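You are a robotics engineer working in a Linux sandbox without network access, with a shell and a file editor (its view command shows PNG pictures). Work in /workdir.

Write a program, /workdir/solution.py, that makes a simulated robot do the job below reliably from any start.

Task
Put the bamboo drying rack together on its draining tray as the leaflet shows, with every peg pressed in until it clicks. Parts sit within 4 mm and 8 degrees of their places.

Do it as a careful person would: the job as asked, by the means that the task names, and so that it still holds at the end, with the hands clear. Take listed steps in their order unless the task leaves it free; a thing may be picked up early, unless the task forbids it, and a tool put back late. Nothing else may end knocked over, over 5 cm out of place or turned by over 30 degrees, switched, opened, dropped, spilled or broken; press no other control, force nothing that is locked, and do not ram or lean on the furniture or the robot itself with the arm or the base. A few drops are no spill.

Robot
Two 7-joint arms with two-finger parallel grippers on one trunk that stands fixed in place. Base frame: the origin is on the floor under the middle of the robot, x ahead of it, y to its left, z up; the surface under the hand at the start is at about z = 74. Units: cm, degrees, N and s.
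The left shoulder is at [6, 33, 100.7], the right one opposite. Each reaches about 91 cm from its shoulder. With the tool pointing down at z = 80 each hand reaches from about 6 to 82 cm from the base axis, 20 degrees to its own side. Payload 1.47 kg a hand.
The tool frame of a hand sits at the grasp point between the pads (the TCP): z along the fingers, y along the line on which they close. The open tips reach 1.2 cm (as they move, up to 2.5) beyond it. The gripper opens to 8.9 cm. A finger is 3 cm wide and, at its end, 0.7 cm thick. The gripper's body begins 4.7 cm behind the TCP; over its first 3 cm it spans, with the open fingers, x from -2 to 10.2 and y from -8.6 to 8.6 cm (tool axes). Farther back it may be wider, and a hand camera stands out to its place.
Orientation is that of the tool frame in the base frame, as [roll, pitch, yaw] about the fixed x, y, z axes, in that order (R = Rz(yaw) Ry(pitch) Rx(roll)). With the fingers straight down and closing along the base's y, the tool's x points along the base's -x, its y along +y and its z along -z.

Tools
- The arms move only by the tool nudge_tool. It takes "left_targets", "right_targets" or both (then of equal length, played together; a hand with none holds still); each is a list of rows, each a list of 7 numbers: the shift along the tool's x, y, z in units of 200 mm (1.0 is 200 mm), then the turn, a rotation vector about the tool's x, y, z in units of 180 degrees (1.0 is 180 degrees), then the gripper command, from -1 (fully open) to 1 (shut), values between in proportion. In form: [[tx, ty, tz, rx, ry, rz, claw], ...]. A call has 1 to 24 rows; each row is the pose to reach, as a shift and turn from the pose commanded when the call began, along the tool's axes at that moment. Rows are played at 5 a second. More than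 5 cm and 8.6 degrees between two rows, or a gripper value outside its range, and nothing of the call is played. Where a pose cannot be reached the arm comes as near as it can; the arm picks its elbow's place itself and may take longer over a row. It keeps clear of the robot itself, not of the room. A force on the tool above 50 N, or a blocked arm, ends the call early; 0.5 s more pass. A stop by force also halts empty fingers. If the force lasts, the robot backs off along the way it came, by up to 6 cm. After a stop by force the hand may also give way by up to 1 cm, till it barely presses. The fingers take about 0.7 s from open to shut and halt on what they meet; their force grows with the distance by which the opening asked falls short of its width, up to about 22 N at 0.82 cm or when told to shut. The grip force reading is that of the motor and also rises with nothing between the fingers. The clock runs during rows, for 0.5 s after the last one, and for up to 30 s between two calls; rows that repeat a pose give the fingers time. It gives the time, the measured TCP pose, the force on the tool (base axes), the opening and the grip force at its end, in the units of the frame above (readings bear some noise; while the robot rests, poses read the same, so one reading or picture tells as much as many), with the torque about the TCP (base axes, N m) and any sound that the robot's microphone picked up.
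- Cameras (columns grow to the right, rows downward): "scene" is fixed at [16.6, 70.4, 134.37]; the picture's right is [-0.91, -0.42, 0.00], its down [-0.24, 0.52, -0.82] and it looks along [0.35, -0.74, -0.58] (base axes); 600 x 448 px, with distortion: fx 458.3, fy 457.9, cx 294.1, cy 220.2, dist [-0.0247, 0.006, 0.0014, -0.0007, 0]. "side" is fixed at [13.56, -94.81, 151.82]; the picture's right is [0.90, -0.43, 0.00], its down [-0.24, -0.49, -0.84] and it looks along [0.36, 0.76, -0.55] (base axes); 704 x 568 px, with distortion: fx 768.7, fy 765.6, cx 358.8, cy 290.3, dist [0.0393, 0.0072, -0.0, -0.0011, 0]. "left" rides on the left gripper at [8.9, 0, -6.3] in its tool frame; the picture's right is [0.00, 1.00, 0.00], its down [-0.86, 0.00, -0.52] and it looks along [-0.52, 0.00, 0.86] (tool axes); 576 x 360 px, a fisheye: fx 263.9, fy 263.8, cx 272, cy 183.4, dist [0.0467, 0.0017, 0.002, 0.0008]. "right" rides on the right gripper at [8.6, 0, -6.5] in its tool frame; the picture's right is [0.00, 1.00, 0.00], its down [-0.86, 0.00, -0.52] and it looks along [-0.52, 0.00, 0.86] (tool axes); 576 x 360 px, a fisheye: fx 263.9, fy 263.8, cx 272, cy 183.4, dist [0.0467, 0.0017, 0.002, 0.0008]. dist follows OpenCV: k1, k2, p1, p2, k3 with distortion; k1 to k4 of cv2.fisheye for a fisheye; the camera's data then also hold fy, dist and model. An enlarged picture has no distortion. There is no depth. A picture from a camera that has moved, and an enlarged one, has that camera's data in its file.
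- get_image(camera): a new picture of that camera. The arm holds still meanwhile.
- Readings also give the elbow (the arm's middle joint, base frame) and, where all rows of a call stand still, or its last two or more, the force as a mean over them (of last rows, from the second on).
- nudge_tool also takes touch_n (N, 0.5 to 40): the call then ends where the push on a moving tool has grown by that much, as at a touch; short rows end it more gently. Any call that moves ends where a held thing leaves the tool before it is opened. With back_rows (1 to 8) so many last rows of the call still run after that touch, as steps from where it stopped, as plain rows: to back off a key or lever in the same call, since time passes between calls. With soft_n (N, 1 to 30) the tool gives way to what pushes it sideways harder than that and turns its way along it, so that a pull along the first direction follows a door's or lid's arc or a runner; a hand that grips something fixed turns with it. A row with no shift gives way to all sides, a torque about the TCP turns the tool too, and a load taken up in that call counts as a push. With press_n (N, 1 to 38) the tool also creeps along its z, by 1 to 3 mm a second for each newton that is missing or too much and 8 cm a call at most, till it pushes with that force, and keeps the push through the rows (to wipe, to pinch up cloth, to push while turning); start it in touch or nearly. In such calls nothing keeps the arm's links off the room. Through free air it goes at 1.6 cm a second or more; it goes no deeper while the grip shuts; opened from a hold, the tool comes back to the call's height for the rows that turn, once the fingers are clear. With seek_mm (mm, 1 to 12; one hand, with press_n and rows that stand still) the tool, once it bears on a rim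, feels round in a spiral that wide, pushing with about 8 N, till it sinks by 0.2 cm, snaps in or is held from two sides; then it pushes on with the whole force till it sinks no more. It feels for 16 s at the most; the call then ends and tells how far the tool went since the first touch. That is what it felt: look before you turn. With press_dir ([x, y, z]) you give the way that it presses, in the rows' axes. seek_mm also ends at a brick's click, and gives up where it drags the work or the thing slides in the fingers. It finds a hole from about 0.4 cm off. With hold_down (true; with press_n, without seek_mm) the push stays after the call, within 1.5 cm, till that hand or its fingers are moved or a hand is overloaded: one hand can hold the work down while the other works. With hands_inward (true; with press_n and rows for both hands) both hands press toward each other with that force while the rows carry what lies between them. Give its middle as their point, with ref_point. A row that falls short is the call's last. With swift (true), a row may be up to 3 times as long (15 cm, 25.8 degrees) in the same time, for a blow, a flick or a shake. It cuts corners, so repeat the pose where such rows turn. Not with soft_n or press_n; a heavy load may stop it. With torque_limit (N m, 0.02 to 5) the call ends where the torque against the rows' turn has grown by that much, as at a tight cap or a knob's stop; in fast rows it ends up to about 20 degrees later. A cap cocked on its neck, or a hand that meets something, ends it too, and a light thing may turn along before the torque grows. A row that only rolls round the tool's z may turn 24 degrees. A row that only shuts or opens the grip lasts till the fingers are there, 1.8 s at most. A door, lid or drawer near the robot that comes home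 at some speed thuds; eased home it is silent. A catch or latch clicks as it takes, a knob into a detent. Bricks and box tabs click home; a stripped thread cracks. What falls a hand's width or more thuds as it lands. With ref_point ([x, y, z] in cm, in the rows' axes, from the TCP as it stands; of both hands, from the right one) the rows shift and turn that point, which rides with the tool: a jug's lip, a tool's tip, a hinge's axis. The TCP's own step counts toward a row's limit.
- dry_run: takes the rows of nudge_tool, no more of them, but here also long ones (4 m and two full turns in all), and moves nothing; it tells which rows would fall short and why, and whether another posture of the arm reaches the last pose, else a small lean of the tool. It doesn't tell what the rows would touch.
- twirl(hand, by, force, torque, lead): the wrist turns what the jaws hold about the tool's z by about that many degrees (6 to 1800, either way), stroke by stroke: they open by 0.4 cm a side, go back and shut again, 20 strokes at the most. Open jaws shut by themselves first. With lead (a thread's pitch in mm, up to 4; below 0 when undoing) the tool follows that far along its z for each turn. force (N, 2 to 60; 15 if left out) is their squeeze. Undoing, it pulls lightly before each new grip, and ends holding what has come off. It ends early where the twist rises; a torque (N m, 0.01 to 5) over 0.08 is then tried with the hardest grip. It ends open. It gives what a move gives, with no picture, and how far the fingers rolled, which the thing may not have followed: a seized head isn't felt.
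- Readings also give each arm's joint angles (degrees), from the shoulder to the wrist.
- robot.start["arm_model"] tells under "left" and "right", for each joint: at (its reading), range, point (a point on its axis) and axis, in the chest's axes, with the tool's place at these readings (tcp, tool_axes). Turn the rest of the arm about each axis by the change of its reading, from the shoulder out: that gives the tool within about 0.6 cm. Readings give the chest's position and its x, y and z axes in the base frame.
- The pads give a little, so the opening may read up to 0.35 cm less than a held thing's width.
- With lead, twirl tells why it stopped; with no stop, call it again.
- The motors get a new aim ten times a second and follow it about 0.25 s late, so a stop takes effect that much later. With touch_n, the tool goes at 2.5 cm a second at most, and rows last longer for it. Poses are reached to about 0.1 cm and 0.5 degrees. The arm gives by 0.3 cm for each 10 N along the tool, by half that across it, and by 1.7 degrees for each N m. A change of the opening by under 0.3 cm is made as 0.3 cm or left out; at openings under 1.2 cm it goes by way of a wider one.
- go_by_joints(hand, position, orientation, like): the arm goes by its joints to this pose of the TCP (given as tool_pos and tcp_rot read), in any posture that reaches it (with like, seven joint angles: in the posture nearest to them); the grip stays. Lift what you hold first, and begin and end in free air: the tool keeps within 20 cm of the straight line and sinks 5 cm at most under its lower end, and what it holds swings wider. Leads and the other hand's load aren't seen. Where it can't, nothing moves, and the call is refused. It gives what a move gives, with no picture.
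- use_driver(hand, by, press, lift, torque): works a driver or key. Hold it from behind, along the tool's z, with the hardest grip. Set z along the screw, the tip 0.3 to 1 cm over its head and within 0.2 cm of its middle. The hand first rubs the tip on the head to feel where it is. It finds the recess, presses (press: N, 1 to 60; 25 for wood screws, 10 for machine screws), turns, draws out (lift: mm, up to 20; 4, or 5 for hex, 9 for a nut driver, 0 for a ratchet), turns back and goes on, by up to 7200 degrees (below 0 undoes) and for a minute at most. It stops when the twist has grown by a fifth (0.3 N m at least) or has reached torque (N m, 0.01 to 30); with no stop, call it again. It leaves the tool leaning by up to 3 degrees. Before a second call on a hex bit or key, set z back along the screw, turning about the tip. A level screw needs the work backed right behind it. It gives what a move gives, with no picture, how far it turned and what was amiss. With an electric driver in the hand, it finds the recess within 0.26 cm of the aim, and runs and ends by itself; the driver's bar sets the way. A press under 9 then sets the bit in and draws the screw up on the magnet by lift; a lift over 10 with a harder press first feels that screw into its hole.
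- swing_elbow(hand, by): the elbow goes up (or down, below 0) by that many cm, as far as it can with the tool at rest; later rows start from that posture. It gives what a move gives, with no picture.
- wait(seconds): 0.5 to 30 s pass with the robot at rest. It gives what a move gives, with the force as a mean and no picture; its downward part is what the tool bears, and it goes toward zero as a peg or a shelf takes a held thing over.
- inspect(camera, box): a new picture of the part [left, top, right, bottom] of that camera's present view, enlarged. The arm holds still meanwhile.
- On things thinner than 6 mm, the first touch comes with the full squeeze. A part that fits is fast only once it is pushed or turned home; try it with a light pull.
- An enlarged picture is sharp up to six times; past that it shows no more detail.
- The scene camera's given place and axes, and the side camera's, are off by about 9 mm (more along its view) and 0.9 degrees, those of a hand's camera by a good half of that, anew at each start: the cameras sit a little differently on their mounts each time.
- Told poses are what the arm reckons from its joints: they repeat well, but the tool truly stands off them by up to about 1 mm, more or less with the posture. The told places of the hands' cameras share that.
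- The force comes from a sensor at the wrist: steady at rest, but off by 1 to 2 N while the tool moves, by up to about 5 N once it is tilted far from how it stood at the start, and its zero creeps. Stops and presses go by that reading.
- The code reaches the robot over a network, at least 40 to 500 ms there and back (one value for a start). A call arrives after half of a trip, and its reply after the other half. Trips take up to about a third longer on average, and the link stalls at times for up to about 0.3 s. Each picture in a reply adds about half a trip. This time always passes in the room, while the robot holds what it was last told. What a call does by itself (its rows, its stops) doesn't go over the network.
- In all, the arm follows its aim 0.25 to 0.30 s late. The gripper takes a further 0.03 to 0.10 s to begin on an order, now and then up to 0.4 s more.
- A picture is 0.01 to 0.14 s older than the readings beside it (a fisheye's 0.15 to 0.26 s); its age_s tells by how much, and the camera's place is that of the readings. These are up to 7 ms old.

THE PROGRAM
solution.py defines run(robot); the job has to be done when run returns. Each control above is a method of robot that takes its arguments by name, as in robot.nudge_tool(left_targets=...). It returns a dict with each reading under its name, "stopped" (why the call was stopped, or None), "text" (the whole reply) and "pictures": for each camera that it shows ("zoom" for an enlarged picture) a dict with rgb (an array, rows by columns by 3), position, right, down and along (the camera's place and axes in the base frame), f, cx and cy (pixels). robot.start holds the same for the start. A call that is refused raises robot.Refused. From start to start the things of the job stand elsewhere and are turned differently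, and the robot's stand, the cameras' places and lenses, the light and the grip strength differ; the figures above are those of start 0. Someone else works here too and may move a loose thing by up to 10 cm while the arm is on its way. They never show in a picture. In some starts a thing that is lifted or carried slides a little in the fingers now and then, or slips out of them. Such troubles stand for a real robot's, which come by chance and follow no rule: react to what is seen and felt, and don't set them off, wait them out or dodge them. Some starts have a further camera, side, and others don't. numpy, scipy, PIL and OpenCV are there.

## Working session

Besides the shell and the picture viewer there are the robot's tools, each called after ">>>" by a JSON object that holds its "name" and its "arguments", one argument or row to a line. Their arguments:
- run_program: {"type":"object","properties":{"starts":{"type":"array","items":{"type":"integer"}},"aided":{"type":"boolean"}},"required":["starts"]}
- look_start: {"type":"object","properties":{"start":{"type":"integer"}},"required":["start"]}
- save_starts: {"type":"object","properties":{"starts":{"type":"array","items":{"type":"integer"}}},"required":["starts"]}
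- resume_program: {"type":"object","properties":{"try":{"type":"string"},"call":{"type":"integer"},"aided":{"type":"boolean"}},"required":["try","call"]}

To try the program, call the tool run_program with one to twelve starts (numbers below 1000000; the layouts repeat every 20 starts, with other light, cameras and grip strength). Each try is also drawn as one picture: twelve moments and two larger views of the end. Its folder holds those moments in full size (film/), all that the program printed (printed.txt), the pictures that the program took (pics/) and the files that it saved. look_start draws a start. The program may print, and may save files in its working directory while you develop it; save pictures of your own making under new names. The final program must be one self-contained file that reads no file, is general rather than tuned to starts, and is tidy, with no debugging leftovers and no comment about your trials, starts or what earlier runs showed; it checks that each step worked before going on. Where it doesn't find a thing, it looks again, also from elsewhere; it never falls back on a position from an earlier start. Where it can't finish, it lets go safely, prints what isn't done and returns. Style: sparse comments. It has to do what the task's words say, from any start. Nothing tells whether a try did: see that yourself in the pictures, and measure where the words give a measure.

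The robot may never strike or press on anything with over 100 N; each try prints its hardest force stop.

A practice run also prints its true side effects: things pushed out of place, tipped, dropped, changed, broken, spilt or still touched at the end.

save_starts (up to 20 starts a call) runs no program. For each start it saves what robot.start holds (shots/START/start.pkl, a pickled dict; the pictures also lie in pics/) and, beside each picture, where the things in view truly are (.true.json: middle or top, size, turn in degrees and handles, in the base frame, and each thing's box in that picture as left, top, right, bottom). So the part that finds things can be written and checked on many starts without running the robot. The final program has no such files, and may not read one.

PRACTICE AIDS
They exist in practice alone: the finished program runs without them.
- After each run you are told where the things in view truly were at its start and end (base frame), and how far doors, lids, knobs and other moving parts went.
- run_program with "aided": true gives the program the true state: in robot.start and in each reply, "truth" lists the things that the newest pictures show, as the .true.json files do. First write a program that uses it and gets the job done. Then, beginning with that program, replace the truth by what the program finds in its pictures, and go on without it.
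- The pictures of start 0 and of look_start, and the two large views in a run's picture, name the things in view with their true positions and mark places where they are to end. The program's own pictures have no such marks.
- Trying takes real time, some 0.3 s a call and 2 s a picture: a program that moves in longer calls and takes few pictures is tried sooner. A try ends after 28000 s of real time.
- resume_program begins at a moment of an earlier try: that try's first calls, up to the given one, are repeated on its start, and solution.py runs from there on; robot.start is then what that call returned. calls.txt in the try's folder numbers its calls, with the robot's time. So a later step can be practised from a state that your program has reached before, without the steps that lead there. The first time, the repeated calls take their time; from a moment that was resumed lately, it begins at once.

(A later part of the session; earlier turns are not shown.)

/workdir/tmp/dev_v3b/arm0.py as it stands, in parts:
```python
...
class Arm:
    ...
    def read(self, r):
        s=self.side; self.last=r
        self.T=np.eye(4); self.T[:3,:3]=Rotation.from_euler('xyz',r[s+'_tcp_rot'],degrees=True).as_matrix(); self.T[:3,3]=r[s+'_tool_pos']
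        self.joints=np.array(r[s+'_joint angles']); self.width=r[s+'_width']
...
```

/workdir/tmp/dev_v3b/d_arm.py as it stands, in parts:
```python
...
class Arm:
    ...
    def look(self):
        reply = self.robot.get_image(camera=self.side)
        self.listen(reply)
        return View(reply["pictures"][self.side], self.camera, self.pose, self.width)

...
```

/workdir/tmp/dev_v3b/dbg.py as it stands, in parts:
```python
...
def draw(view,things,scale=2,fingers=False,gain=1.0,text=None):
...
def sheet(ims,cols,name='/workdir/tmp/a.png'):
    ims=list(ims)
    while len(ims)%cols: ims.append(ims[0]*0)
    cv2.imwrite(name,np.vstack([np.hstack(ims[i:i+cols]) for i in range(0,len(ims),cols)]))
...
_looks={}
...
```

```bash
cd /workdir; cat dev/f_job.py
```

```text
# ---------------------------------------------------------------- the job

# Where to feel for a hole, in the tool's axes; along the pads a peg's place is less certain than across them.
HOPS = sorted((np.array([i + j % 2 / 2, 0.87 * j]) * 0.22 for i in range(-5, 6) for j in range(-3, 4)),
              key=lambda hop: np.hypot(hop[0] / 1.6, hop[1]))[:41]


def around(place, reach):
    return [(c - reach, c + reach) for c in place[:2]]


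class Job:
    def __init__(self, robot):
        self.robot = robot
        self.arms = [Arm(robot, "left"), Arm(robot, "right")]
        self.scene = Scene()
        self.busy = None

    def use(self, arm):
        if self.busy not in (None, arm):
            self.busy.park()
        self.busy = arm

    def other(self, arm):
        return self.arms[arm is self.arms[0]]

    def check_load(self, arm):
        if arm.load and arm.width < 0.6:
            self.scene.lose(arm.load)
            arm.load = None
            raise Trouble("the part slipped out")

    def travel(self, arm, goal):
        """Goes to the goal, only as high as is needed to clear everything on the way."""
        load = arm.load
        points = skins(self.scene.things, load)
        boxes = hand_boxes(arm.width if load else arm.opening)
        level = max(goal[2, 3], arm.aim[2, 3] if load else TABLE + 15)
        for z in np.arange(level, level + 20, 1.5):
            goals = [at_height(arm.aim, max(z, arm.aim[2, 3])), at_height(goal, z), goal]
            steps = [step for step in arm.route(goals[:2], 2.0) if step[2, 3] > z - 0.01]
            if all(distance_to(points, step, boxes) > 1.2
                   and not (load and distance_to(points, step @ load.offset, load.shape.boxes) < 1.2) for step in steps):
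                break
        goals = [g for g, before in zip(goals, [arm.aim] + goals) if max(gap(g, before)) > 0.01] or [goal]
        arrived = arm.move(*goals, stride=2.5 if load else 4.0)
        self.check_load(arm)
        if not arrived:
            raise Trouble("the arm did not get there")

    # -------- looking

    def look_from(self, arm, eye, target, heading):
        self.use(arm)
        arm.move(arm.looking(eye, target, heading))
        return arm.look()

    def first_sight(self, arm):
        """A view that shows the tray, before it is known how this hand's camera sits on its mount."""
        for x, y, heading in ((46, 14, 25), (54, 4, 60), (50, -4, 25), (52, 22, 90)):
            arm.camera.gains = None
            view = self.look_from(arm, (x, y * arm.sign, TABLE + 35), (x + 10, (y - 4) * arm.sign, TABLE),
                                  heading * arm.sign)
            if self.scene.find_tray([view], ((40, 86), (-24, 24))):
                return view
        raise Trouble("the tray is not to be seen")

    def calibrate(self, arm):
        """Looks at the tray from all sides and learns from it how the camera sits on the hand."""
        views = [self.first_sight(arm)]
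        tray = self.scene.tray
        for eye, target, heading in (((-4, 3, 34), (-4, 15, 0), 95), ((2, 10, 32), (-2, 10, 0), 165),
                                     ((-6, 29, 32), (-4, 11, 0), 255)):
            fit_mount(views, tray)
            eye, target = tray.place + np.array([eye, target]) * (1, arm.sign, 1)
            views.append(self.look_from(arm, eye, target, heading * arm.sign))
        fit_mount(views, tray)
        return views

    def survey(self):
        scene = self.scene
        for arm in self.arms:
            arm.park()
        right, left = (self.calibrate(arm) for arm in self.arms[::-1])
        scene.find_leaflet(left + right)
        x, y, _ = scene.tray.place
        sides = [(left, ((x - 30, x + 26), (y - 20, y + 42))), (right, ((x - 30, x + 26), (y - 42, y + 20)))]
        for shape in (PEG, CUP, SHELF, RAIL, SLAT):
            for views, area in sides[::-1] if shape.round else sides:
                if scene.lacking(shape):
                    scene.find_upright(views, shape, area)
            if scene.lacking(shape):
                scene.leads[shape] = scene.tray.place
        scene.homes = [Thing(thing.shape, thing.pose) for thing in scene.parts]
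        scene.locate_block()

    def observe(self, arm, earlier=()):
        """Takes a picture and brings the things near the hand up to date."""
        scene, view = self.scene, arm.look()
        self.check_load(arm)
        views = [*earlier, view]
        if np.linalg.norm(scene.tray.place - view.eye) < NEAR:
            if scene.track_rack(views):
                scene.leads.pop(TRAY, None)
            else:
                scene.leads[TRAY] = scene.tray.place
        for thing in scene.loose:
            thing.share = scene.track(views, thing) if np.linalg.norm(thing.place - view.eye) < NEAR else None
        if arm.load:
            arm.load.share = scene.track_load(view, arm)
        return view

    def views_of(self, target):
        """Views of the target from several sides, all by one hand."""
        target = np.array([*target[:2], TABLE])
        arm = min(self.arms, key=lambda a: np.linalg.norm(a.shoulder - target) - 6 * (a is self.busy))
        points, views = skins(self.scene.things), []
        back = unit((arm.shoulder - target) * (1, 1, 0))
        for heading in np.degrees(np.arctan2(back[1], back[0])) + np.array([0, 110, -110, 55, -55]):
            side = flat(0, 0, 0, heading)[:3, 0]
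            tools = [arm.looking(target + 25 * UP - 7 * side + pull * back, target + 7 * side, heading)
                     for pull in range(0, 25, 5)]
            tools = [tool for tool in tools if strain(arm, [tool]) < 5 and clearance(points, tool, OPEN) > 2.5]
            if tools and len(views) < 4:
                self.use(arm)
                arm.opening = OPEN
                with contextlib.suppress(Trouble):
                    self.travel(arm, tools[0])
                views.append(self.observe(arm, views))
        return views

    def seek(self, shape, target):
        """Looks for what is lacking of this shape near the target; tells whether all of it was found."""
        scene, area, views = self.scene, around(target, 17), self.views_of(target)
        if len(views) < 2:
            return False
        if shape is TRAY:
            return scene.track_rack(views) or scene.find_tray(views, area)
        scene.find_upright(views, shape, area)
        if scene.lacking(shape) and shape.bamboo:
            scene.find_fallen(views, shape, area)
        return not scene.lacking(shape)

    def recover(self):
        """Looks for the things that are not where they were: there first, then all over the table."""
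        scene = self.scene
        for _ in range(len(KIT) + 1):
            if not scene.leads:
                break
            shape = TRAY if TRAY in scene.leads else next(iter(scene.leads))
            elsewhere = [scene.tray.place + (x, y, 0) for x in (-12, 10) for y in (-26, 0, 26)]
            lead = scene.leads[shape]
            targets = [lead] + sorted(elsewhere, key=lambda place: np.linalg.norm(place - lead))
            if not any(self.seek(shape, target) for target in targets) and shape is TRAY:
                raise Trouble("the tray is not to be seen")
            scene.leads.pop(shape, None)
        scene.locate_block()

    # -------- taking and leaving

    def miss(self, thing, why):
        if thing.offset is None:
            self.scene.lose(thing)
        raise Trouble(why)

    def take(self, thing, hold):
        """Closes the hand on the part, after a near look at it."""
        scene, arm, before = self.scene, hold.arm, thing.pose
        arm.opening = OPEN
        self.travel(arm, backed_off(hold.tool, 8))
        view = self.observe(arm)
        if thing.offset is not None:
            share, thing.pose = scene.trial([view], thing, before, (0.3, 0.3, 0.3, 1, 1, 1), reaches=(12, 8, 5, 3, 2, 1.5))
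            scene.note('observe', Thing(thing.shape, before), thing, share, 0)
        elif thing.shape is PEG and thing.share and thing in scene.parts:
            scene.right_way_up([view], thing, thing.share)
        distance, angle = gap(thing.pose, before)
        if thing not in scene.parts or distance > 1 or angle > 8:
            raise Trouble("the part is not where it was")
        tool = thing.pose @ inv(before) @ hold.tool
        arm.opening = hold.opening
        # Beside a lying peg the fingertips feel their way down to what it lies on.
        deeper = 0.8 * (thing.shape is PEG and hold.grasp.face == 1 and thing.offset is None)
        if arm.feel(backed_off(tool, 4), raised(tool, -deeper), force=6, stride=0.5):
            if gap(arm.pose, tool)[0] > max(0.3, deeper + 0.1):
                self.miss(thing, "the fingers met something")
            if deeper:
                thing.pose = raised(thing.pose, arm.pose[2, 3] - tool[2, 3] + 0.3)
                arm.move(raised(arm.aim, 0.15))
        arm.grip(0)
        if abs(arm.width - hold.grasp.width) > 0.4:
            arm.grip(hold.opening)
            self.miss(thing, "the fingers did not close on the part")
        # The pads centre the part and square it; along them it stays where it was.
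        offset = inv(hold.grasp.tool)
        offset[[0, 2], 3] = apply(inv(arm.pose), thing.place)[[0, 2]]
        return offset

    def pick(self, thing, hold):
        arm = hold.arm
        self.use(arm)
        thing.failures[arm] += 3
        thing.offset, arm.load = self.take(thing, hold), thing
        thing.origin = thing.pose
        self.observe(arm)
        if not thing.shape.round and (thing.share < 0.5 or gap(thing.pose, thing.origin)[0] > 1.5):
            self.release(arm, hold.opening)
            self.miss(thing, "the part is not in the fingers as it should be")
        thing.failures[arm] -= 3

    def release(self, arm, opening, back=8):
        thing, arm.load = arm.load, None
        arm.grip(opening)
        arm.move(backed_off(arm.aim, 4), stride=2)
        arm.opening = OPEN
        arm.move(backed_off(arm.aim, back - 4), stride=1.5)
        thing.offset = None

    def hand_over(self, giver, face, goals):
        """Passes the part to the other hand, which takes it from that face."""
        scene, taker, thing = self.scene, self.other(giver), giver.load
        x, y, _ = scene.tray.place
        plan = plan_handover(giver, taker, face, goals, scene.things, (x - 16, y / 2))
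        if plan is None:
            raise Trouble("the part can't be handed over")
        tool, hold = plan
        variant = inv(tool @ thing.offset) @ hold.pose
        self.travel(giver, tool)
        self.observe(giver)
        thing.pose = hold.pose = thing.pose @ variant
        scene.obstacles[Hand] = Thing(Hand(giver.width), giver.pose)
        try:
            offset = self.take(thing, hold)
        except Trouble:
            taker.grip(hold.opening)
            taker.move(backed_off(taker.aim, 8))
            taker.park()
            raise
        finally:
            del scene.obstacles[Hand]
        self.release(giver, giver.width + 2)
        giver.park()
        thing.offset, taker.load, self.busy = offset, thing, taker
        self.observe(taker)
        return taker

    def hold_at(self, arm, poses):
        """The best way for the loaded hand to bring its part to one of these poses."""
        grasp = Grasp(inv(arm.load.offset), 0, arm.width + 0.1)
        return best_hold(arm, grasp, poses, skins(self.scene.things, arm.load))

    def set_down(self, arm):
        """Puts the part where one like it lay, or else lowers it where it is."""
        scene, thing = self.scene, arm.load
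        spots = [Thing(thing.shape, thing.origin)] + [home for home in scene.homes if home.shape is thing.shape]
        free = [spot.pose for spot in spots if not any(overlap(spot, t) for t in scene.things if t is not thing)]
        hold = self.hold_at(arm, [variant for pose in free for variant in place_poses(thing.shape, pose)])
        tool = raised(arm.aim, TABLE - lowest(thing.pose, thing.shape.boxes))
        if hold:
            self.travel(arm, raised(hold.tool, 2.5))
            tool = hold.tool
        arm.feel(raised(tool, -0.3), force=4, stride=0.3)
        self.check_load(arm)
        self.release(arm, hold.opening if hold else arm.width + 1)
        thing.pose = laid_flat(thing.shape, thing.pose)
        self.observe(arm)

    # -------- seating

    def seat_bar(self, arm, tool, depth):
        """Lowers a bar into its place, rubbing it to and fro where it lands on an edge."""
        axis, last, part = 0, np.inf, tool @ arm.load.offset
        for span, leeway in ((0.4, 0.12), (0.4, 0.12), (0.45, 0.27), (0.6, 0.27), (0.6, 0.27), (None, 0.27)):
            touched = arm.feel(raised(tool, -0.5), force=5, stride=0.15)
            self.check_load(arm)
            short = arm.pose[2, 3] - tool[2, 3]
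            self.scene.note('short', short, touched)
            if short < leeway or short > depth + 0.5 or span is None:
                return short < leeway
            axis, last = int(short > 0.6) if short < last - 0.15 else 1 - axis, short
            sweep = span * np.sin(np.linspace(0, 2 * np.pi, 21))
            arm.play([shifted(tool, step * part[:3, axis] + (short - 0.3) * UP) for step in sweep], touch_n=15)

    def seat_cup(self, arm, tool, depth):
        for last in (False, True):
            arm.feel(at_height(arm.aim, tool[2, 3] - 0.6), force=4, stride=0.4)
            self.check_load(arm)
            self.scene.note('short', arm.pose[2, 3] - tool[2, 3])
            inside = arm.pose[2, 3] - tool[2, 3] < depth - 1.2
            if inside or last:
                return inside
            arm.feel_round()

    def press(self, arm, spot, limit):
        """Presses down till a peg clicks or stands firm against this force; tells whether it bore the push."""
        top, bears = arm.pose[2, 3], True
        for _ in range(16):
            # Under load the arm sags sideways, which would cant the peg; a held peg shows where its hole is.
            aside = spot[:2, 3] - arm.pose[:2, 3]
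            if arm.load:
                aside += np.clip(arm.push[:2] / 12 - aside, -0.3, 0.3)
            before, down = arm.pose[2, 3], 0.45 if np.linalg.norm(aside) < 0.25 else 0.15
            arm.play([shifted(arm.aim, [*aside, -down])] * 2)
            self.check_load(arm)
            sunk = top - arm.pose[2, 3]
            bears = sunk < 0.45 or arm.push[2] > 2.5
            firm = arm.push[2] > limit and before - arm.pose[2, 3] < 0.2 * down
            if arm.clicked or firm or not bears or sunk > TENON + 0.3:
                break
        self.scene.note('pressed', arm.clicked, top - arm.pose[2, 3], arm.push, arm.pose[:2, 3] - spot[:2, 3])
        arm.move(arm.pose)
        return bears

    def seat_peg(self, arm, tool, depth):
        """Touches down here and there till the peg finds its hole, and presses it in; tells whether it is in."""
        arm.clicked, arm.idle_force = False, arm.force
        axes, rim = flat(0, 0, 0, yaw_of(tool))[:3, :2], None
        for hop in HOPS:  # dragged over the wood, the peg would pivot between the pads
            spot = shifted(tool, axes @ hop)
            if rim:
                clear = max(rim, tool[2, 3] + depth) + 0.45
                arm.move(at_height(arm.aim, clear), at_height(spot, clear), stride=0.5)
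            touched = arm.feel(raised(spot, -0.5), force=3.5, stride=0.25)
            self.check_load(arm)
            level = arm.pose[2, 3]
            self.scene.note('short', level - tool[2, 3], hop, (arm.pose[:3, 3] - tool[:3, 3]) @ axes)
            if touched and (rim is None or 0.06 < rim - level < 0.6) and self.press(arm, spot, 11):
                for _ in range(2):
                    if not arm.clicked and level - arm.pose[2, 3] > 0.14:
                        self.press(arm, tool, 15)
                self.scene.note('ended', (arm.pose[:3, 3] - tool[:3, 3]) @ axes, arm.push @ axes, yaw_of(tool))
                if arm.clicked or level - arm.pose[2, 3] > 0.2:
                    return True
            rim = max(rim or level, level)
        return False

    def press_top(self, arm, peg, slot):
        """Presses a peg that stands in its hole home with the shut fingertips."""
        top = apply(peg.pose, UP * PEG.size[2] / 2)
        hold = plan_poke([arm] if arm else self.arms, top, skins(self.scene.things, peg))
        arm, upright = hold.arm, shifted(hold.tool, self.scene.goal(slot)[:3, 3] - top)
        self.use(arm)
        arm.grip(0)
        self.travel(arm, raised(hold.tool, 3))
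        arm.clicked, arm.idle_force = False, arm.force
        if arm.feel(raised(hold.tool, -1), force=3.5, stride=0.25):
            self.press(arm, upright, 30)
        arm.move(raised(arm.aim, 2.5))
        arm.opening = OPEN
        arm.move(backed_off(arm.aim, 3), stride=1)
        if not arm.clicked:
            self.miss(peg, "the peg did not click")

    def place(self, arm, slot):
        scene, thing = self.scene, arm.load
        hover = slot.depth + (7 if thing.shape is RAIL else 2)
        seat = {PEG: self.seat_peg, CUP: self.seat_cup}.get(thing.shape, self.seat_bar)
        for _ in range(4):
            goal = scene.goal(slot)
            hold = self.hold_at(arm, place_poses(thing.shape, goal))
            if hold is None:
                raise Trouble("this hand can't bring the part to its place")
            self.travel(arm, raised(hold.tool, hover))
            view = self.observe(arm)
            if TRAY in scene.leads:
                raise Trouble("the tray is not where it was")
            tool = scene.goal(slot, view) @ inv(goal) @ hold.pose @ inv(thing.offset)
            distance, angle = gap(tool, hold.tool)
            if distance > 1 or angle > 4:
                continue
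            arm.move(raised(tool, slot.depth + 0.8), stride=2)
            if seat(arm, tool, slot.depth):
                break
            arm.move(at_height(arm.pose, tool[2, 3] + slot.depth + 1.5), stride=1)
        else:
            raise Trouble("the part does not go in")
        self.release(arm, hold.opening, 12 if thing.shape is RAIL else 8)
        if thing.shape is PEG:
            if not arm.clicked:
                thing.pose = raised(goal, 0.4)
                self.press_top(arm, thing, slot)
            return scene.seat(slot, thing)
        view = arm.look()
        scene.track_rack([view])
        scene.verify([view], slot, thing)
        if not slot.thing:
            raise Trouble("the part does not sit right")

    def draw_nearer(self, shelf):
        """Hooks the shut fingers into the hole of a shelf that lies too far out, and draws it toward the robot."""
        hold = plan_poke(self.arms, shelf.place, skins(self.scene.things, shelf))
        arm, before = hold.arm, shelf.place
        self.use(arm)
        arm.opening = OPEN
        self.travel(arm, backed_off(hold.tool, 8))
        self.observe(arm)
        if not shelf.share or shelf not in self.scene.parts:
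            raise Trouble("the shelf is not where it was")
        tool = shifted(hold.tool, shelf.place - before)
        pull = unit((arm.shoulder - shelf.place) * (1, 1, 0))
        arm.grip(0)
        if arm.feel(backed_off(tool, 3), tool, force=6, stride=0.5):
            raise Trouble("the fingers met something")
        arm.feel(shifted(tool, 6 * pull), force=8, stride=0.5)
        shelf.pose = shifted(shelf.pose, arm.pose[:3, 3] - tool[:3, 3] - 0.5 * pull)
        shelf.pose[2, 3] = before[2]
        arm.move(backed_off(shifted(arm.aim, -0.3 * pull), 4), stride=1)
        arm.opening = OPEN
        arm.move(backed_off(arm.aim, 4), stride=1.5)
        self.observe(arm)

    def choose(self, slot, goals):
        """The part that is best taken for the slot, and the hold on it; one that lies in the slot comes first."""
        scene, best = self.scene, None
        parts = [thing for thing in scene.loose if thing.shape is slot.shape]
        blocking = [thing for thing in parts if overlap(thing, Thing(slot.shape, goals[0][0]))]
        for thing in sorted(blocking or parts, key=lambda thing: -thing.pose[2, 2]):
            hold = plan_pick(self.arms, thing, goals, scene.things, best[1].cost if best else 60)
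            best = (thing, hold) if hold else best
        if best is None:
            scene.leads[slot.shape] = scene.tray.place
            for thing in blocking or parts:
                scene.lose(thing)
            raise Trouble("no part for it can be reached")
        return best

    def fill(self, slot):
        self.recover()
        goal = self.scene.goal(slot)
        goals = place_poses(slot.shape, goal)
        for thing in self.scene.loose if slot.shape is PEG else ():
            if thing.shape is PEG and gap(thing.pose, goal)[0] < 1.2 and thing.pose[2, 2] > 0.96:
                self.press_top(None, thing, slot)
                return self.scene.seat(slot, thing)
        for thing in self.scene.loose if slot.shape is SHELF else ():
            far = min(np.linalg.norm((arm.shoulder - thing.place)[:2]) for arm in self.arms) > 70
            if thing.shape is SHELF and far and not plan_pick(self.arms, thing, goals, self.scene.things, 8):
                self.draw_nearer(thing)
                self.recover()
        thing, hold = self.choose(slot, goals)
        self.pick(thing, hold)
        arm = hold.arm
        for face in {0: (), 1: (0,), 2: (1, 0), 3: (0,)}[hold.grasp.face]:
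            arm = self.hand_over(arm, face, goals)
        self.place(arm, slot)

    def withdraw(self):
        """After a step that failed: the hand is emptied and drawn back."""
        arm = self.busy
        for _ in range(2):
            with contextlib.suppress(Trouble):
                if arm.load:
                    self.set_down(arm)
        if arm.load:
            self.release(arm, arm.width + 1)
        height = arm.aim[2, 3] - TABLE
        if height < 14:
            arm.move(backed_off(arm.aim, min(6, 14 - height)), stride=2)

    def assemble(self):
        while True:
            ready = [slot for slot in self.scene.slots
                     if not slot.thing and slot.tries < 7 and all(bearer.thing for bearer in slot.bearers)]
            if not ready:
                return
            ready[0].tries += 1
            try:
                self.fill(ready[0])
            except Trouble:
                self.withdraw()


def run(robot):
    job = Job(robot)
    try:
        job.survey()
        job.assemble()
    except (Trouble, robot.Refused) as trouble:
        print("Stopped:", trouble)
    job.use(None)
    undone = [slot.name for slot in job.scene.slots if not slot.thing]
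    print("Not done: " + ", ".join(undone) if undone else "The rack is assembled.")
```

```bash
cd /workdir; cat dev/z_debug.py; cat tmp/cupexp.py; cat tmp/miss.py; cat dev/dbg.py; cat tmp/t30.py
```

```text
# ======== development logging (not part of the final program)
import pickle, time, traceback
_LOG = []; _LOOKS = []; _JOB = [None]; _TRUTH = [None]; _EVENTS = []
def _r(v, n=2): return np.round(np.asarray(v, float), n).tolist()
def _e(T): return _r(np.r_[T[:3, 3], rotvec_of(T)])
def say(*a): _LOG.append(' '.join(map(str, a)))
class _Robot:
    def __init__(self, robot): self.r = robot; self.start = robot.start; self.Refused = robot.Refused; self.n = 0
    def __getattr__(self, name):
        f = getattr(self.r, name)
        def call(**kw):
            try: reply = f(**kw)
            except self.Refused as e: say('REFUSED', name, e); raise
            self.n += 1
            side = 'left' if 'left_targets' in kw or kw.get('hand') == 'left' else 'right'
            if name == 'get_image':
                _TRUTH[0] = reply.get('truth')
                if reply.get('heard'): say('  HEARD', reply['heard'])
            else:
                o = {k: v for k, v in kw.items() if not k.endswith('targets') and k not in ('press_dir', 'like', 'position', 'orientation')}
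                keep = [l for l in reply['text'].split('\n') if not l.startswith(('left_', 'right_', 'time', 'chest', 'truth')) and 'joints allow' not in l]
                say(f"  #{self.n} t{reply['time']:.0f} {side[0]} {len(kw.get(side+'_targets', []))}r {o or ''} p{reply[side+'_tool_pos']} F{reply[side+'_ft_force']} w{reply[side+'_width']} g{reply[side+'_grip_force']:.0f} J{_r(reply[side+'_joint angles'],0)}", ' | '.join(keep)[:300])
            return reply
        return call
_NAMES = {RAIL: 'notched rail', SLAT: 'drilled slat', SHELF: 'cup shelf', CUP: 'chopstick cup', PEG: 'bamboo peg'}
def _true(thing):
    T = _TRUTH[0]
    if not T: return ''
    T = T['things'] if isinstance(T, dict) else T
    c = [t for t in T if t.get('name') == _NAMES.get(thing.shape) and 'centre' in t]
    if not c: return ''
    t = min(c, key=lambda t: np.linalg.norm(np.array(t['centre']) - thing.place))
    return f"TRUE-est{_r(np.array(t['centre']) - thing.place)} tilt{t.get('tilt')}"
_look = Arm.look
def _look2(self):
    v = _look(self); s = _JOB[0].scene
    _LOOKS.append(dict(side=self.side, pic=dict(v.lens), tool=v.tool, width=self.width, error=self.camera.error.copy(), gains=self.camera.gains, n=self.robot.n, truth=_TRUTH[0],
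                       things=[(t.shape.name, t.pose.copy(), t in s.seated) for t in s.things if t is not None and t.shape.name != 'hand']))
    say(f'  #{self.robot.n} look {len(_LOOKS)-1}', 'miss', _r(self.pose[:3, 3] - self.aim[:3, 3]))
    return v
Arm.look = _look2
def _note(self, kind, *a):
    if kind in ('observe', 'held'):
        old, new, share, extra = a[:4]
        axes = extra if kind == 'held' else np.eye(3)
        say(f'   {kind} {old.shape.name} at {_r(new.place)} d{_r(np.r_[(new.place-old.place)@axes, rotvec_of(new.pose@inv(old.pose))@axes])} s{share:.2f}' + (f'/{extra}' if kind == 'observe' else ''), *a[4:], _true(new))
    else: say('  ', kind, *[_e(x) if isinstance(x, np.ndarray) and x.shape == (4, 4) else _r(x) if isinstance(x, (float, np.floating, np.ndarray)) else x for x in a])
Scene.note = _note
def _wrap(name, before=None, after=None):
    f = getattr(Job, name)
    def g(self, *a, **k):
        if before: say(before(self, *a, **k))
        try: out = f(self, *a, **k)
        except Trouble as t:
            if not hasattr(t, 'said'): t.said = 1; say(f'TROUBLE in {name}: {t}'); _EVENTS.append(f'#{self.robot.n} {_SLOT[0]}: {str(t)[4:]}')
            raise
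        if after: say(after(self, out))
        return out
    setattr(Job, name, g)
_SLOT = ['']
def _plan(thing, h):
    return f" plan {h.arm.side} {thing.shape.name} {_r(thing.place,1)} face{h.grasp.face} c{h.cost:.1f} tips{_r(apply(h.grasp.tool,(0,0,2.4)),1)} (%.1f %d ln%d) o{h.opening:.1f}" % (*h.arm.reach(h.tool), angle_between(h.tool[:3, 2], -UP))
def _fill(j, s): _SLOT[0] = s.name; return f'== {s.name}'
_wrap('fill', _fill)
_wrap('take', lambda j, t, h: _plan(t, h)); _wrap('place'); _wrap('travel'); _wrap('choose'); _wrap('pick'); _wrap('hand_over', lambda j, *a: ' HANDOVER'); _wrap('set_down', lambda j, *a: ' SET DOWN'); _wrap('press_top', lambda j, *a: ' PRESS TOP')
_wrap('seek', lambda j, s, t: f' SEEK {s.name} {_r(t,1)}')
_wrap('survey', None, lambda j, o: 'SURVEY ' + '; '.join(f'{t.shape.name} {_r(t.place[:2])} {yaw_of(t.pose):.0f}' for t in j.scene.things) + ' cams ' + str([(_e(a.camera.error), _r(a.camera.gains)) for a in j.arms]))
_init = Job.__init__
def _init2(self, robot): _JOB[0] = self; _init(self, robot)
Job.__init__ = _init2
_run = run
def run(robot):
    t0 = time.time()
    try: _run(_Robot(robot))
    except Exception: say(traceback.format_exc()); print(traceback.format_exc()[-400:])
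    open('log.txt', 'w').write('\n'.join(_LOG) + '\n')
    for l in _LOOKS: l['pic']['rgb'] = cv2.imencode('.png', np.asarray(l['pic']['rgb']))[1]
    pickle.dump(_LOOKS, open('looks.pkl', 'wb'))
    print(f"real {time.time()-t0:.0f}s", len(_EVENTS), "troubles")


def _assemble(self):
    sc = self.scene; slot = sc.slots[-1]
    goals = place_poses(CUP, sc.goal(slot))
    thing, hold = self.choose(slot, goals); self.pick(thing, hold); arm = hold.arm
    spot = thing.place.copy(); spot[0] = min(spot[0], 72); spot[1] = -42
    self.travel(arm, shifted(arm.aim, spot - thing.place + UP * 4))
    a = spot[0] * 0 + sc.tray.place[1] * 0.9 + sc.tray.place[0]
    T = frame(rotvec=38 * np.array([np.cos(a) * .6, -abs(np.sin(a)) - .2, 0]) / np.hypot(np.cos(a) * .6, abs(np.sin(a)) + .2)) @ arm.aim; T[:3, 3] = arm.aim[:3, 3] - UP * 3
    arm.move(T)
    self.release(arm, 7); sc.parts.remove(thing)
    self.robot.wait(seconds=5)
    v = self.views_of(spot)
    say('truth', [t for t in _TRUTH[0] if 'cup' in t['name']] if isinstance(_TRUTH[0], list) else _TRUTH[0])
Job.assemble = _assemble

# ---- test: spoil the aim for pegs
_goal = Scene.goal
_rng = np.random.default_rng(5)
_offs = {}
def _goal2(self, slot, view=None):
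    T = _goal(self, slot, view)
    if view and slot.shape is PEG:
        i = self.slots.index(slot) - 7
        a = _rng.uniform(0, 6.28); r = (0, 0.3, 0, 0, 0.5, 0, 0, 0.4)[i]
        say('   SPOIL', r, round(np.degrees(a)))
        T = shifted(T, (r * np.cos(a), r * np.sin(a), 0))
    return T
Scene.goal = _goal2
import pickle, os, sys, time, glob, json
os.environ['OPENBLAS_NUM_THREADS']='1'
for f in sorted(glob.glob('/workdir/dev/[a-'+os.environ.get('UPTO','f')+']_*.py')): exec(compile(open(f).read(),f,'exec'))
np.set_printoptions(precision=3,suppress=True,linewidth=200)
def draw(view,things,scale=2,fingers=False,gain=1.0,text=None):
    im=cv2.resize(np.clip(view.lens['rgb'][:,:,::-1]*float(gain),0,255).astype(np.uint8),None,fx=scale,fy=scale,interpolation=cv2.INTER_CUBIC)
    for t in things:
        P,N,ch,off,w=match_edges(view,t,things,2)
        for uv,o,ww in zip(view.project(P),off,w):
            cv2.circle(im,tuple(int(round(((a+.5)*scale-.5)*8)) for a in uv),8,(0,255,0) if ww>.2 and abs(o)<1.2 else (0,0,255),-1,cv2.LINE_AA,3)
    if fingers:
        for lo,hi in view.fingers:
            for ax in range(3):
                for a,b in itertools.product((0,1),(0,1)):
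                    P=np.zeros((12,3)); o=[i for i in range(3) if i!=ax]; P[:,ax]=np.linspace(lo[ax],hi[ax],12); P[:,o[0]]=(lo,hi)[a][o[0]]; P[:,o[1]]=(lo,hi)[b][o[1]]
                    cv2.polylines(im,[((view.project(apply(view.tool,P))+.5)*scale).astype(np.int32)],False,(255,0,255),1)
    if text: cv2.putText(im,text,(8,22),0,.7,(255,255,0),2)
    return im
def sheet(ims,cols,name='/workdir/tmp/a.png'):
    ims=list(ims)
    while len(ims)%cols: ims.append(ims[0]*0)
    cv2.imwrite(name,np.vstack([np.hstack(ims[i:i+cols]) for i in range(0,len(ims),cols)]))
def xyy(t): return np.r_[t.place,yaw_of(t.pose)].round(2)
def truth(s):
    out={}
    for f in glob.glob(f'/workdir/shots/{s%20}/pics/*.true.json'):
        for t in json.load(open(f))['things']: out[(t['name'],tuple(t['centre']))]=t
    res=[]
    for t in out.values():
        sh={'notched rail':RAIL,'drilled slat':SLAT,'cup shelf':SHELF,'chopstick cup':CUP,'bamboo peg':PEG}.get(t['name'])
        if sh is None: continue
        z={RAIL:75.6,SLAT:75,SHELF:74.8,CUP:79,PEG:79.15}[sh]
        res.append(Thing(sh,flat(*t['centre'][:2],z,t['yaw']+(90 if sh in (SLAT,SHELF) else 0))))
    return res
def load_survey(path):
    log=pickle.load(open(path,'rb'))['log']; out={}
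    for side in ('left','right'):
        cam=Camera(); V=[View(p,cam,T,w) for sd,T,p,w in log if sd==side]; cam.table=V[0].learn_colours(); out[side]=V
    return out
def err(T): return np.r_[T[:3,3],rotvec_of(T)].round(2)
def calibrated(path):
    S=load_survey(path)
    for side,V in S.items():
        cam=V[0].camera
        t=Thing(TRAY,search(V[:1],TRAY,np.eye(4),(45,82,-18,18),1)[0]); 
        fit(V[:1],[t],sigma=np.array([1,1,1,2,2,5]),reaches=(8,6,4,3,2))
        x,y=t.place[:2]; t.pose=flat(x,y,74,yaw_of(t.pose))
        for k in (1,2,3,4): fit(V[:k],[t],camera=cam,reaches=(12,9,6,4,3,2))
        fit(V,[t],camera=cam,reaches=(2,1.5,1.5))
        for v in V: v.mask_fingers()
    return S,t
def nearest(tr,t):
    c=[x for x in tr if x.shape is t.shape]
    if not c: return None
    b=min(c,key=lambda x:np.linalg.norm(x.place-t.place))
    per=t.shape.period
    return np.r_[t.place-b.place,0 if t.shape.round else (yaw_of(t.pose)-yaw_of(b.pose)+per/2)%per-per/2].round(2)
class Zoom(View):
    def project(self,points):
        pose,lens=self.pose,self.lens; d=(points-pose[:3,3])@pose[:3,:3]
        return np.stack([lens['cx']+lens['f']*d[...,0]/np.maximum(d[...,2],.1),lens['cy']+lens['f']*d[...,1]/np.maximum(d[...,2],.1)],-1)

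def ortho(V,z=74,x=(28,100),y=(-50,50),k=5):
    X,Y=np.meshgrid(np.arange(x[1],x[0],-1/k),np.arange(y[1],y[0],-1/k),indexing='ij'); P=np.dstack([X,Y,0*X+z]); out=[]
    for v in V:
        uv=v.project(P); im=sample(np.float32(v.lens['rgb'][:,:,::-1]),uv); im[sample(v.clear,uv)<.99]=np.nan; out.append(im)
    import warnings
    with warnings.catch_warnings():
        warnings.simplefilter('ignore'); im=np.nan_to_num(np.nanmedian(out,0)).astype(np.uint8)
    for a in range(-50,110,10):
        if x[0]<a<x[1]: cv2.putText(im,str(a),(0,int((x[1]-a)*k)),0,.35,(255,255,0),1); im[int((x[1]-a)*k),::4]=(255,255,0)
        if y[0]<a<y[1]: cv2.putText(im,str(a),(int((y[1]-a)*k),10),0,.35,(255,255,0),1); im[::4,int((y[1]-a)*k)]=(255,255,0)
    return im
class FakeRobot:
    def __init__(self,k): self.start=pickle.load(open(f'/workdir/shots/{k%20}/start.pkl','rb'))
def nominal_slots(tray):
    T=tray.pose
    S=[(RAIL,T@flat(0,y,FLOOR+1.6)) for y in (6,-6)]+[(SLAT,T@flat(x,0,FLOOR+2.8,90)) for x in NOTCH_X]+[(SHELF,T@flat(SHELF_X,0,FLOOR+2.6,90))]
    S+=[(PEG,T@flat(x,y,FLOOR+3.8+3.25)) for x in NOTCH_X for y in (3,-3)]+[(CUP,T@flat(SHELF_X,0,FLOOR+5))]
    return S
def describe(p):
    o=[]
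    for P in (p.pick,p.place):
        T=P@p.grasp.tool; o.append('(%.1f %d ln%d)'%(*p.arm.reach(T),angle_between(T[:3,2],-UP)))
    return f"{p.thing.shape.name[:5]} {p.arm.side[0]} c{p.cost:.1f} x{apply(p.grasp.tool,(0,0,2.4))[0]:.0f} "+''.join(o)+f" o{p.pick_opening-p.grasp.width:.1f}/{p.place_opening-p.grasp.width:.1f}"
SHAPES={s.name:s for s in (TRAY,RAIL,SLAT,SHELF,PEG,CUP,LEAFLET,BLOCK)}
_looks={}
def look(run,i):
    if run not in _looks: _looks[run]=pickle.load(open(f'/workdir/runs/{run}/looks.pkl','rb'))
    l=_looks[run][i]; pic=dict(l['pic']); pic['rgb']=cv2.imdecode(pic['rgb'],1)
    c=Camera(); c.error=l['error']; c.gains=l.get('gains')
    if c.gains is None:
        f=[x for x in _looks[run] if x['side']==l['side']][0]; p=dict(f['pic']); p['rgb']=cv2.imdecode(p['rgb'],1); c0=Camera(); View(p,c0,f['tool'],f['width']); c.gains=c0.gains
    ts=[]
    for n,p,pl in l['things']: t=Thing(SHAPES[n],p.copy()); t.placed=pl; ts.append(t)
    return View(pic,c,l['tool'],l['width']),ts
def crop(im,scale,box): return im[box[1]*scale:box[3]*scale,box[0]*scale:box[2]*scale]

def survey_views(run):
    V=[look(run,i)[0] for i in range(8)]; L=_looks[run]
    for v,l in zip(V,L): v.camera.error=[x for x in L[8:]+L[3:4]+L[7:8] if x['side']==l['side']][0]['error']
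    return V
exec(open('/workdir/dev/dbg.py').read())
def scene_of(run,i):
    v,ts=look(run,i); S=Scene(); S.tray=ts[0]
    S.obstacles={t.shape:t for t in ts if t.shape in (LEAFLET,BLOCK)}; S.parts=[t for t in ts if t.shape in KIT]
    for t in S.parts:
        if t.placed:
            sl=min((s for s in S.slots if s.shape is t.shape),key=lambda s:np.linalg.norm((S.tray.pose@s.pose)[:3,3]-t.place)); sl.thing=t
    return v,S
class A: pass
def held(v,S):
    a=A(); a.pose=v.tool
    a.load=min((t for t in S.parts if not t.placed),key=lambda t:distance_to(apply(v.tool,[(0,0,1.5)]),t.pose,t.shape.boxes)); return a
```

```bash
cd /workdir; export OMP_NUM_THREADS=1; cat > tmp/c1.py <<'E'
exec(open('/workdir/tmp/t30.py').read())
ims=[]
for run in ('016_start102','016_start115','016_start104'):
    look(run,0); n=len(_looks[run])
    print([l for l in open(f'runs/{run}/log.txt') if l.startswith('truth')][0][:600])
    for i in range(n-4,n):
        v,ts=look(run,i); ims.append(draw(v,[],scale=1,text=f'{run[-3:]} {i}'))
sheet(ims,4)
E
python tmp/c1.py
```

```text
truth [{'name': 'cup shelf', 'centre': [69.6, 32.3, 74.8], 'size': [5.6, 17.0, 1.6], 'yaw': 127.0, 'tilt': 0, 'foot_top_z': [74.0, 75.6]}, {'name': 'chopstick cup', 'centre': [64.9, -41.2, 76.9], 'size': [4.4, 4.4, 10.0], 'yaw': -147.0, 'tilt': 83, 'foot_top_z': [73.5, 80.2]}]

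truth [{'name': 'cup shelf', 'centre': [58.2, 32.6, 74.8], 'size': [5.6, 17.0, 1.6], 'yaw': -180.0, 'tilt': 0, 'foot_top_z': [74.0, 75.6]}, {'name': 'chopstick cup', 'centre': [60.5, -40.5, 77.0], 'size': [4.4, 4.4, 10.0], 'yaw': 42.0, 'tilt': 85, 'foot_top_z': [74.0, 80.0]}]

truth [{'name': 'cup shelf', 'centre': [78.7, 32.0, 74.8], 'size': [5.6, 17.0, 1.6], 'yaw': 166.0, 'tilt': 0, 'foot_top_z': [74.0, 75.6]}, {'name': 'chopstick cup', 'centre': [74.3, -42.6, 77.0], 'size': [4.4, 4.4, 10.0], 'yaw': 157.0, 'tilt': 81, 'foot_top_z': [73.7, 80.4]}]
```

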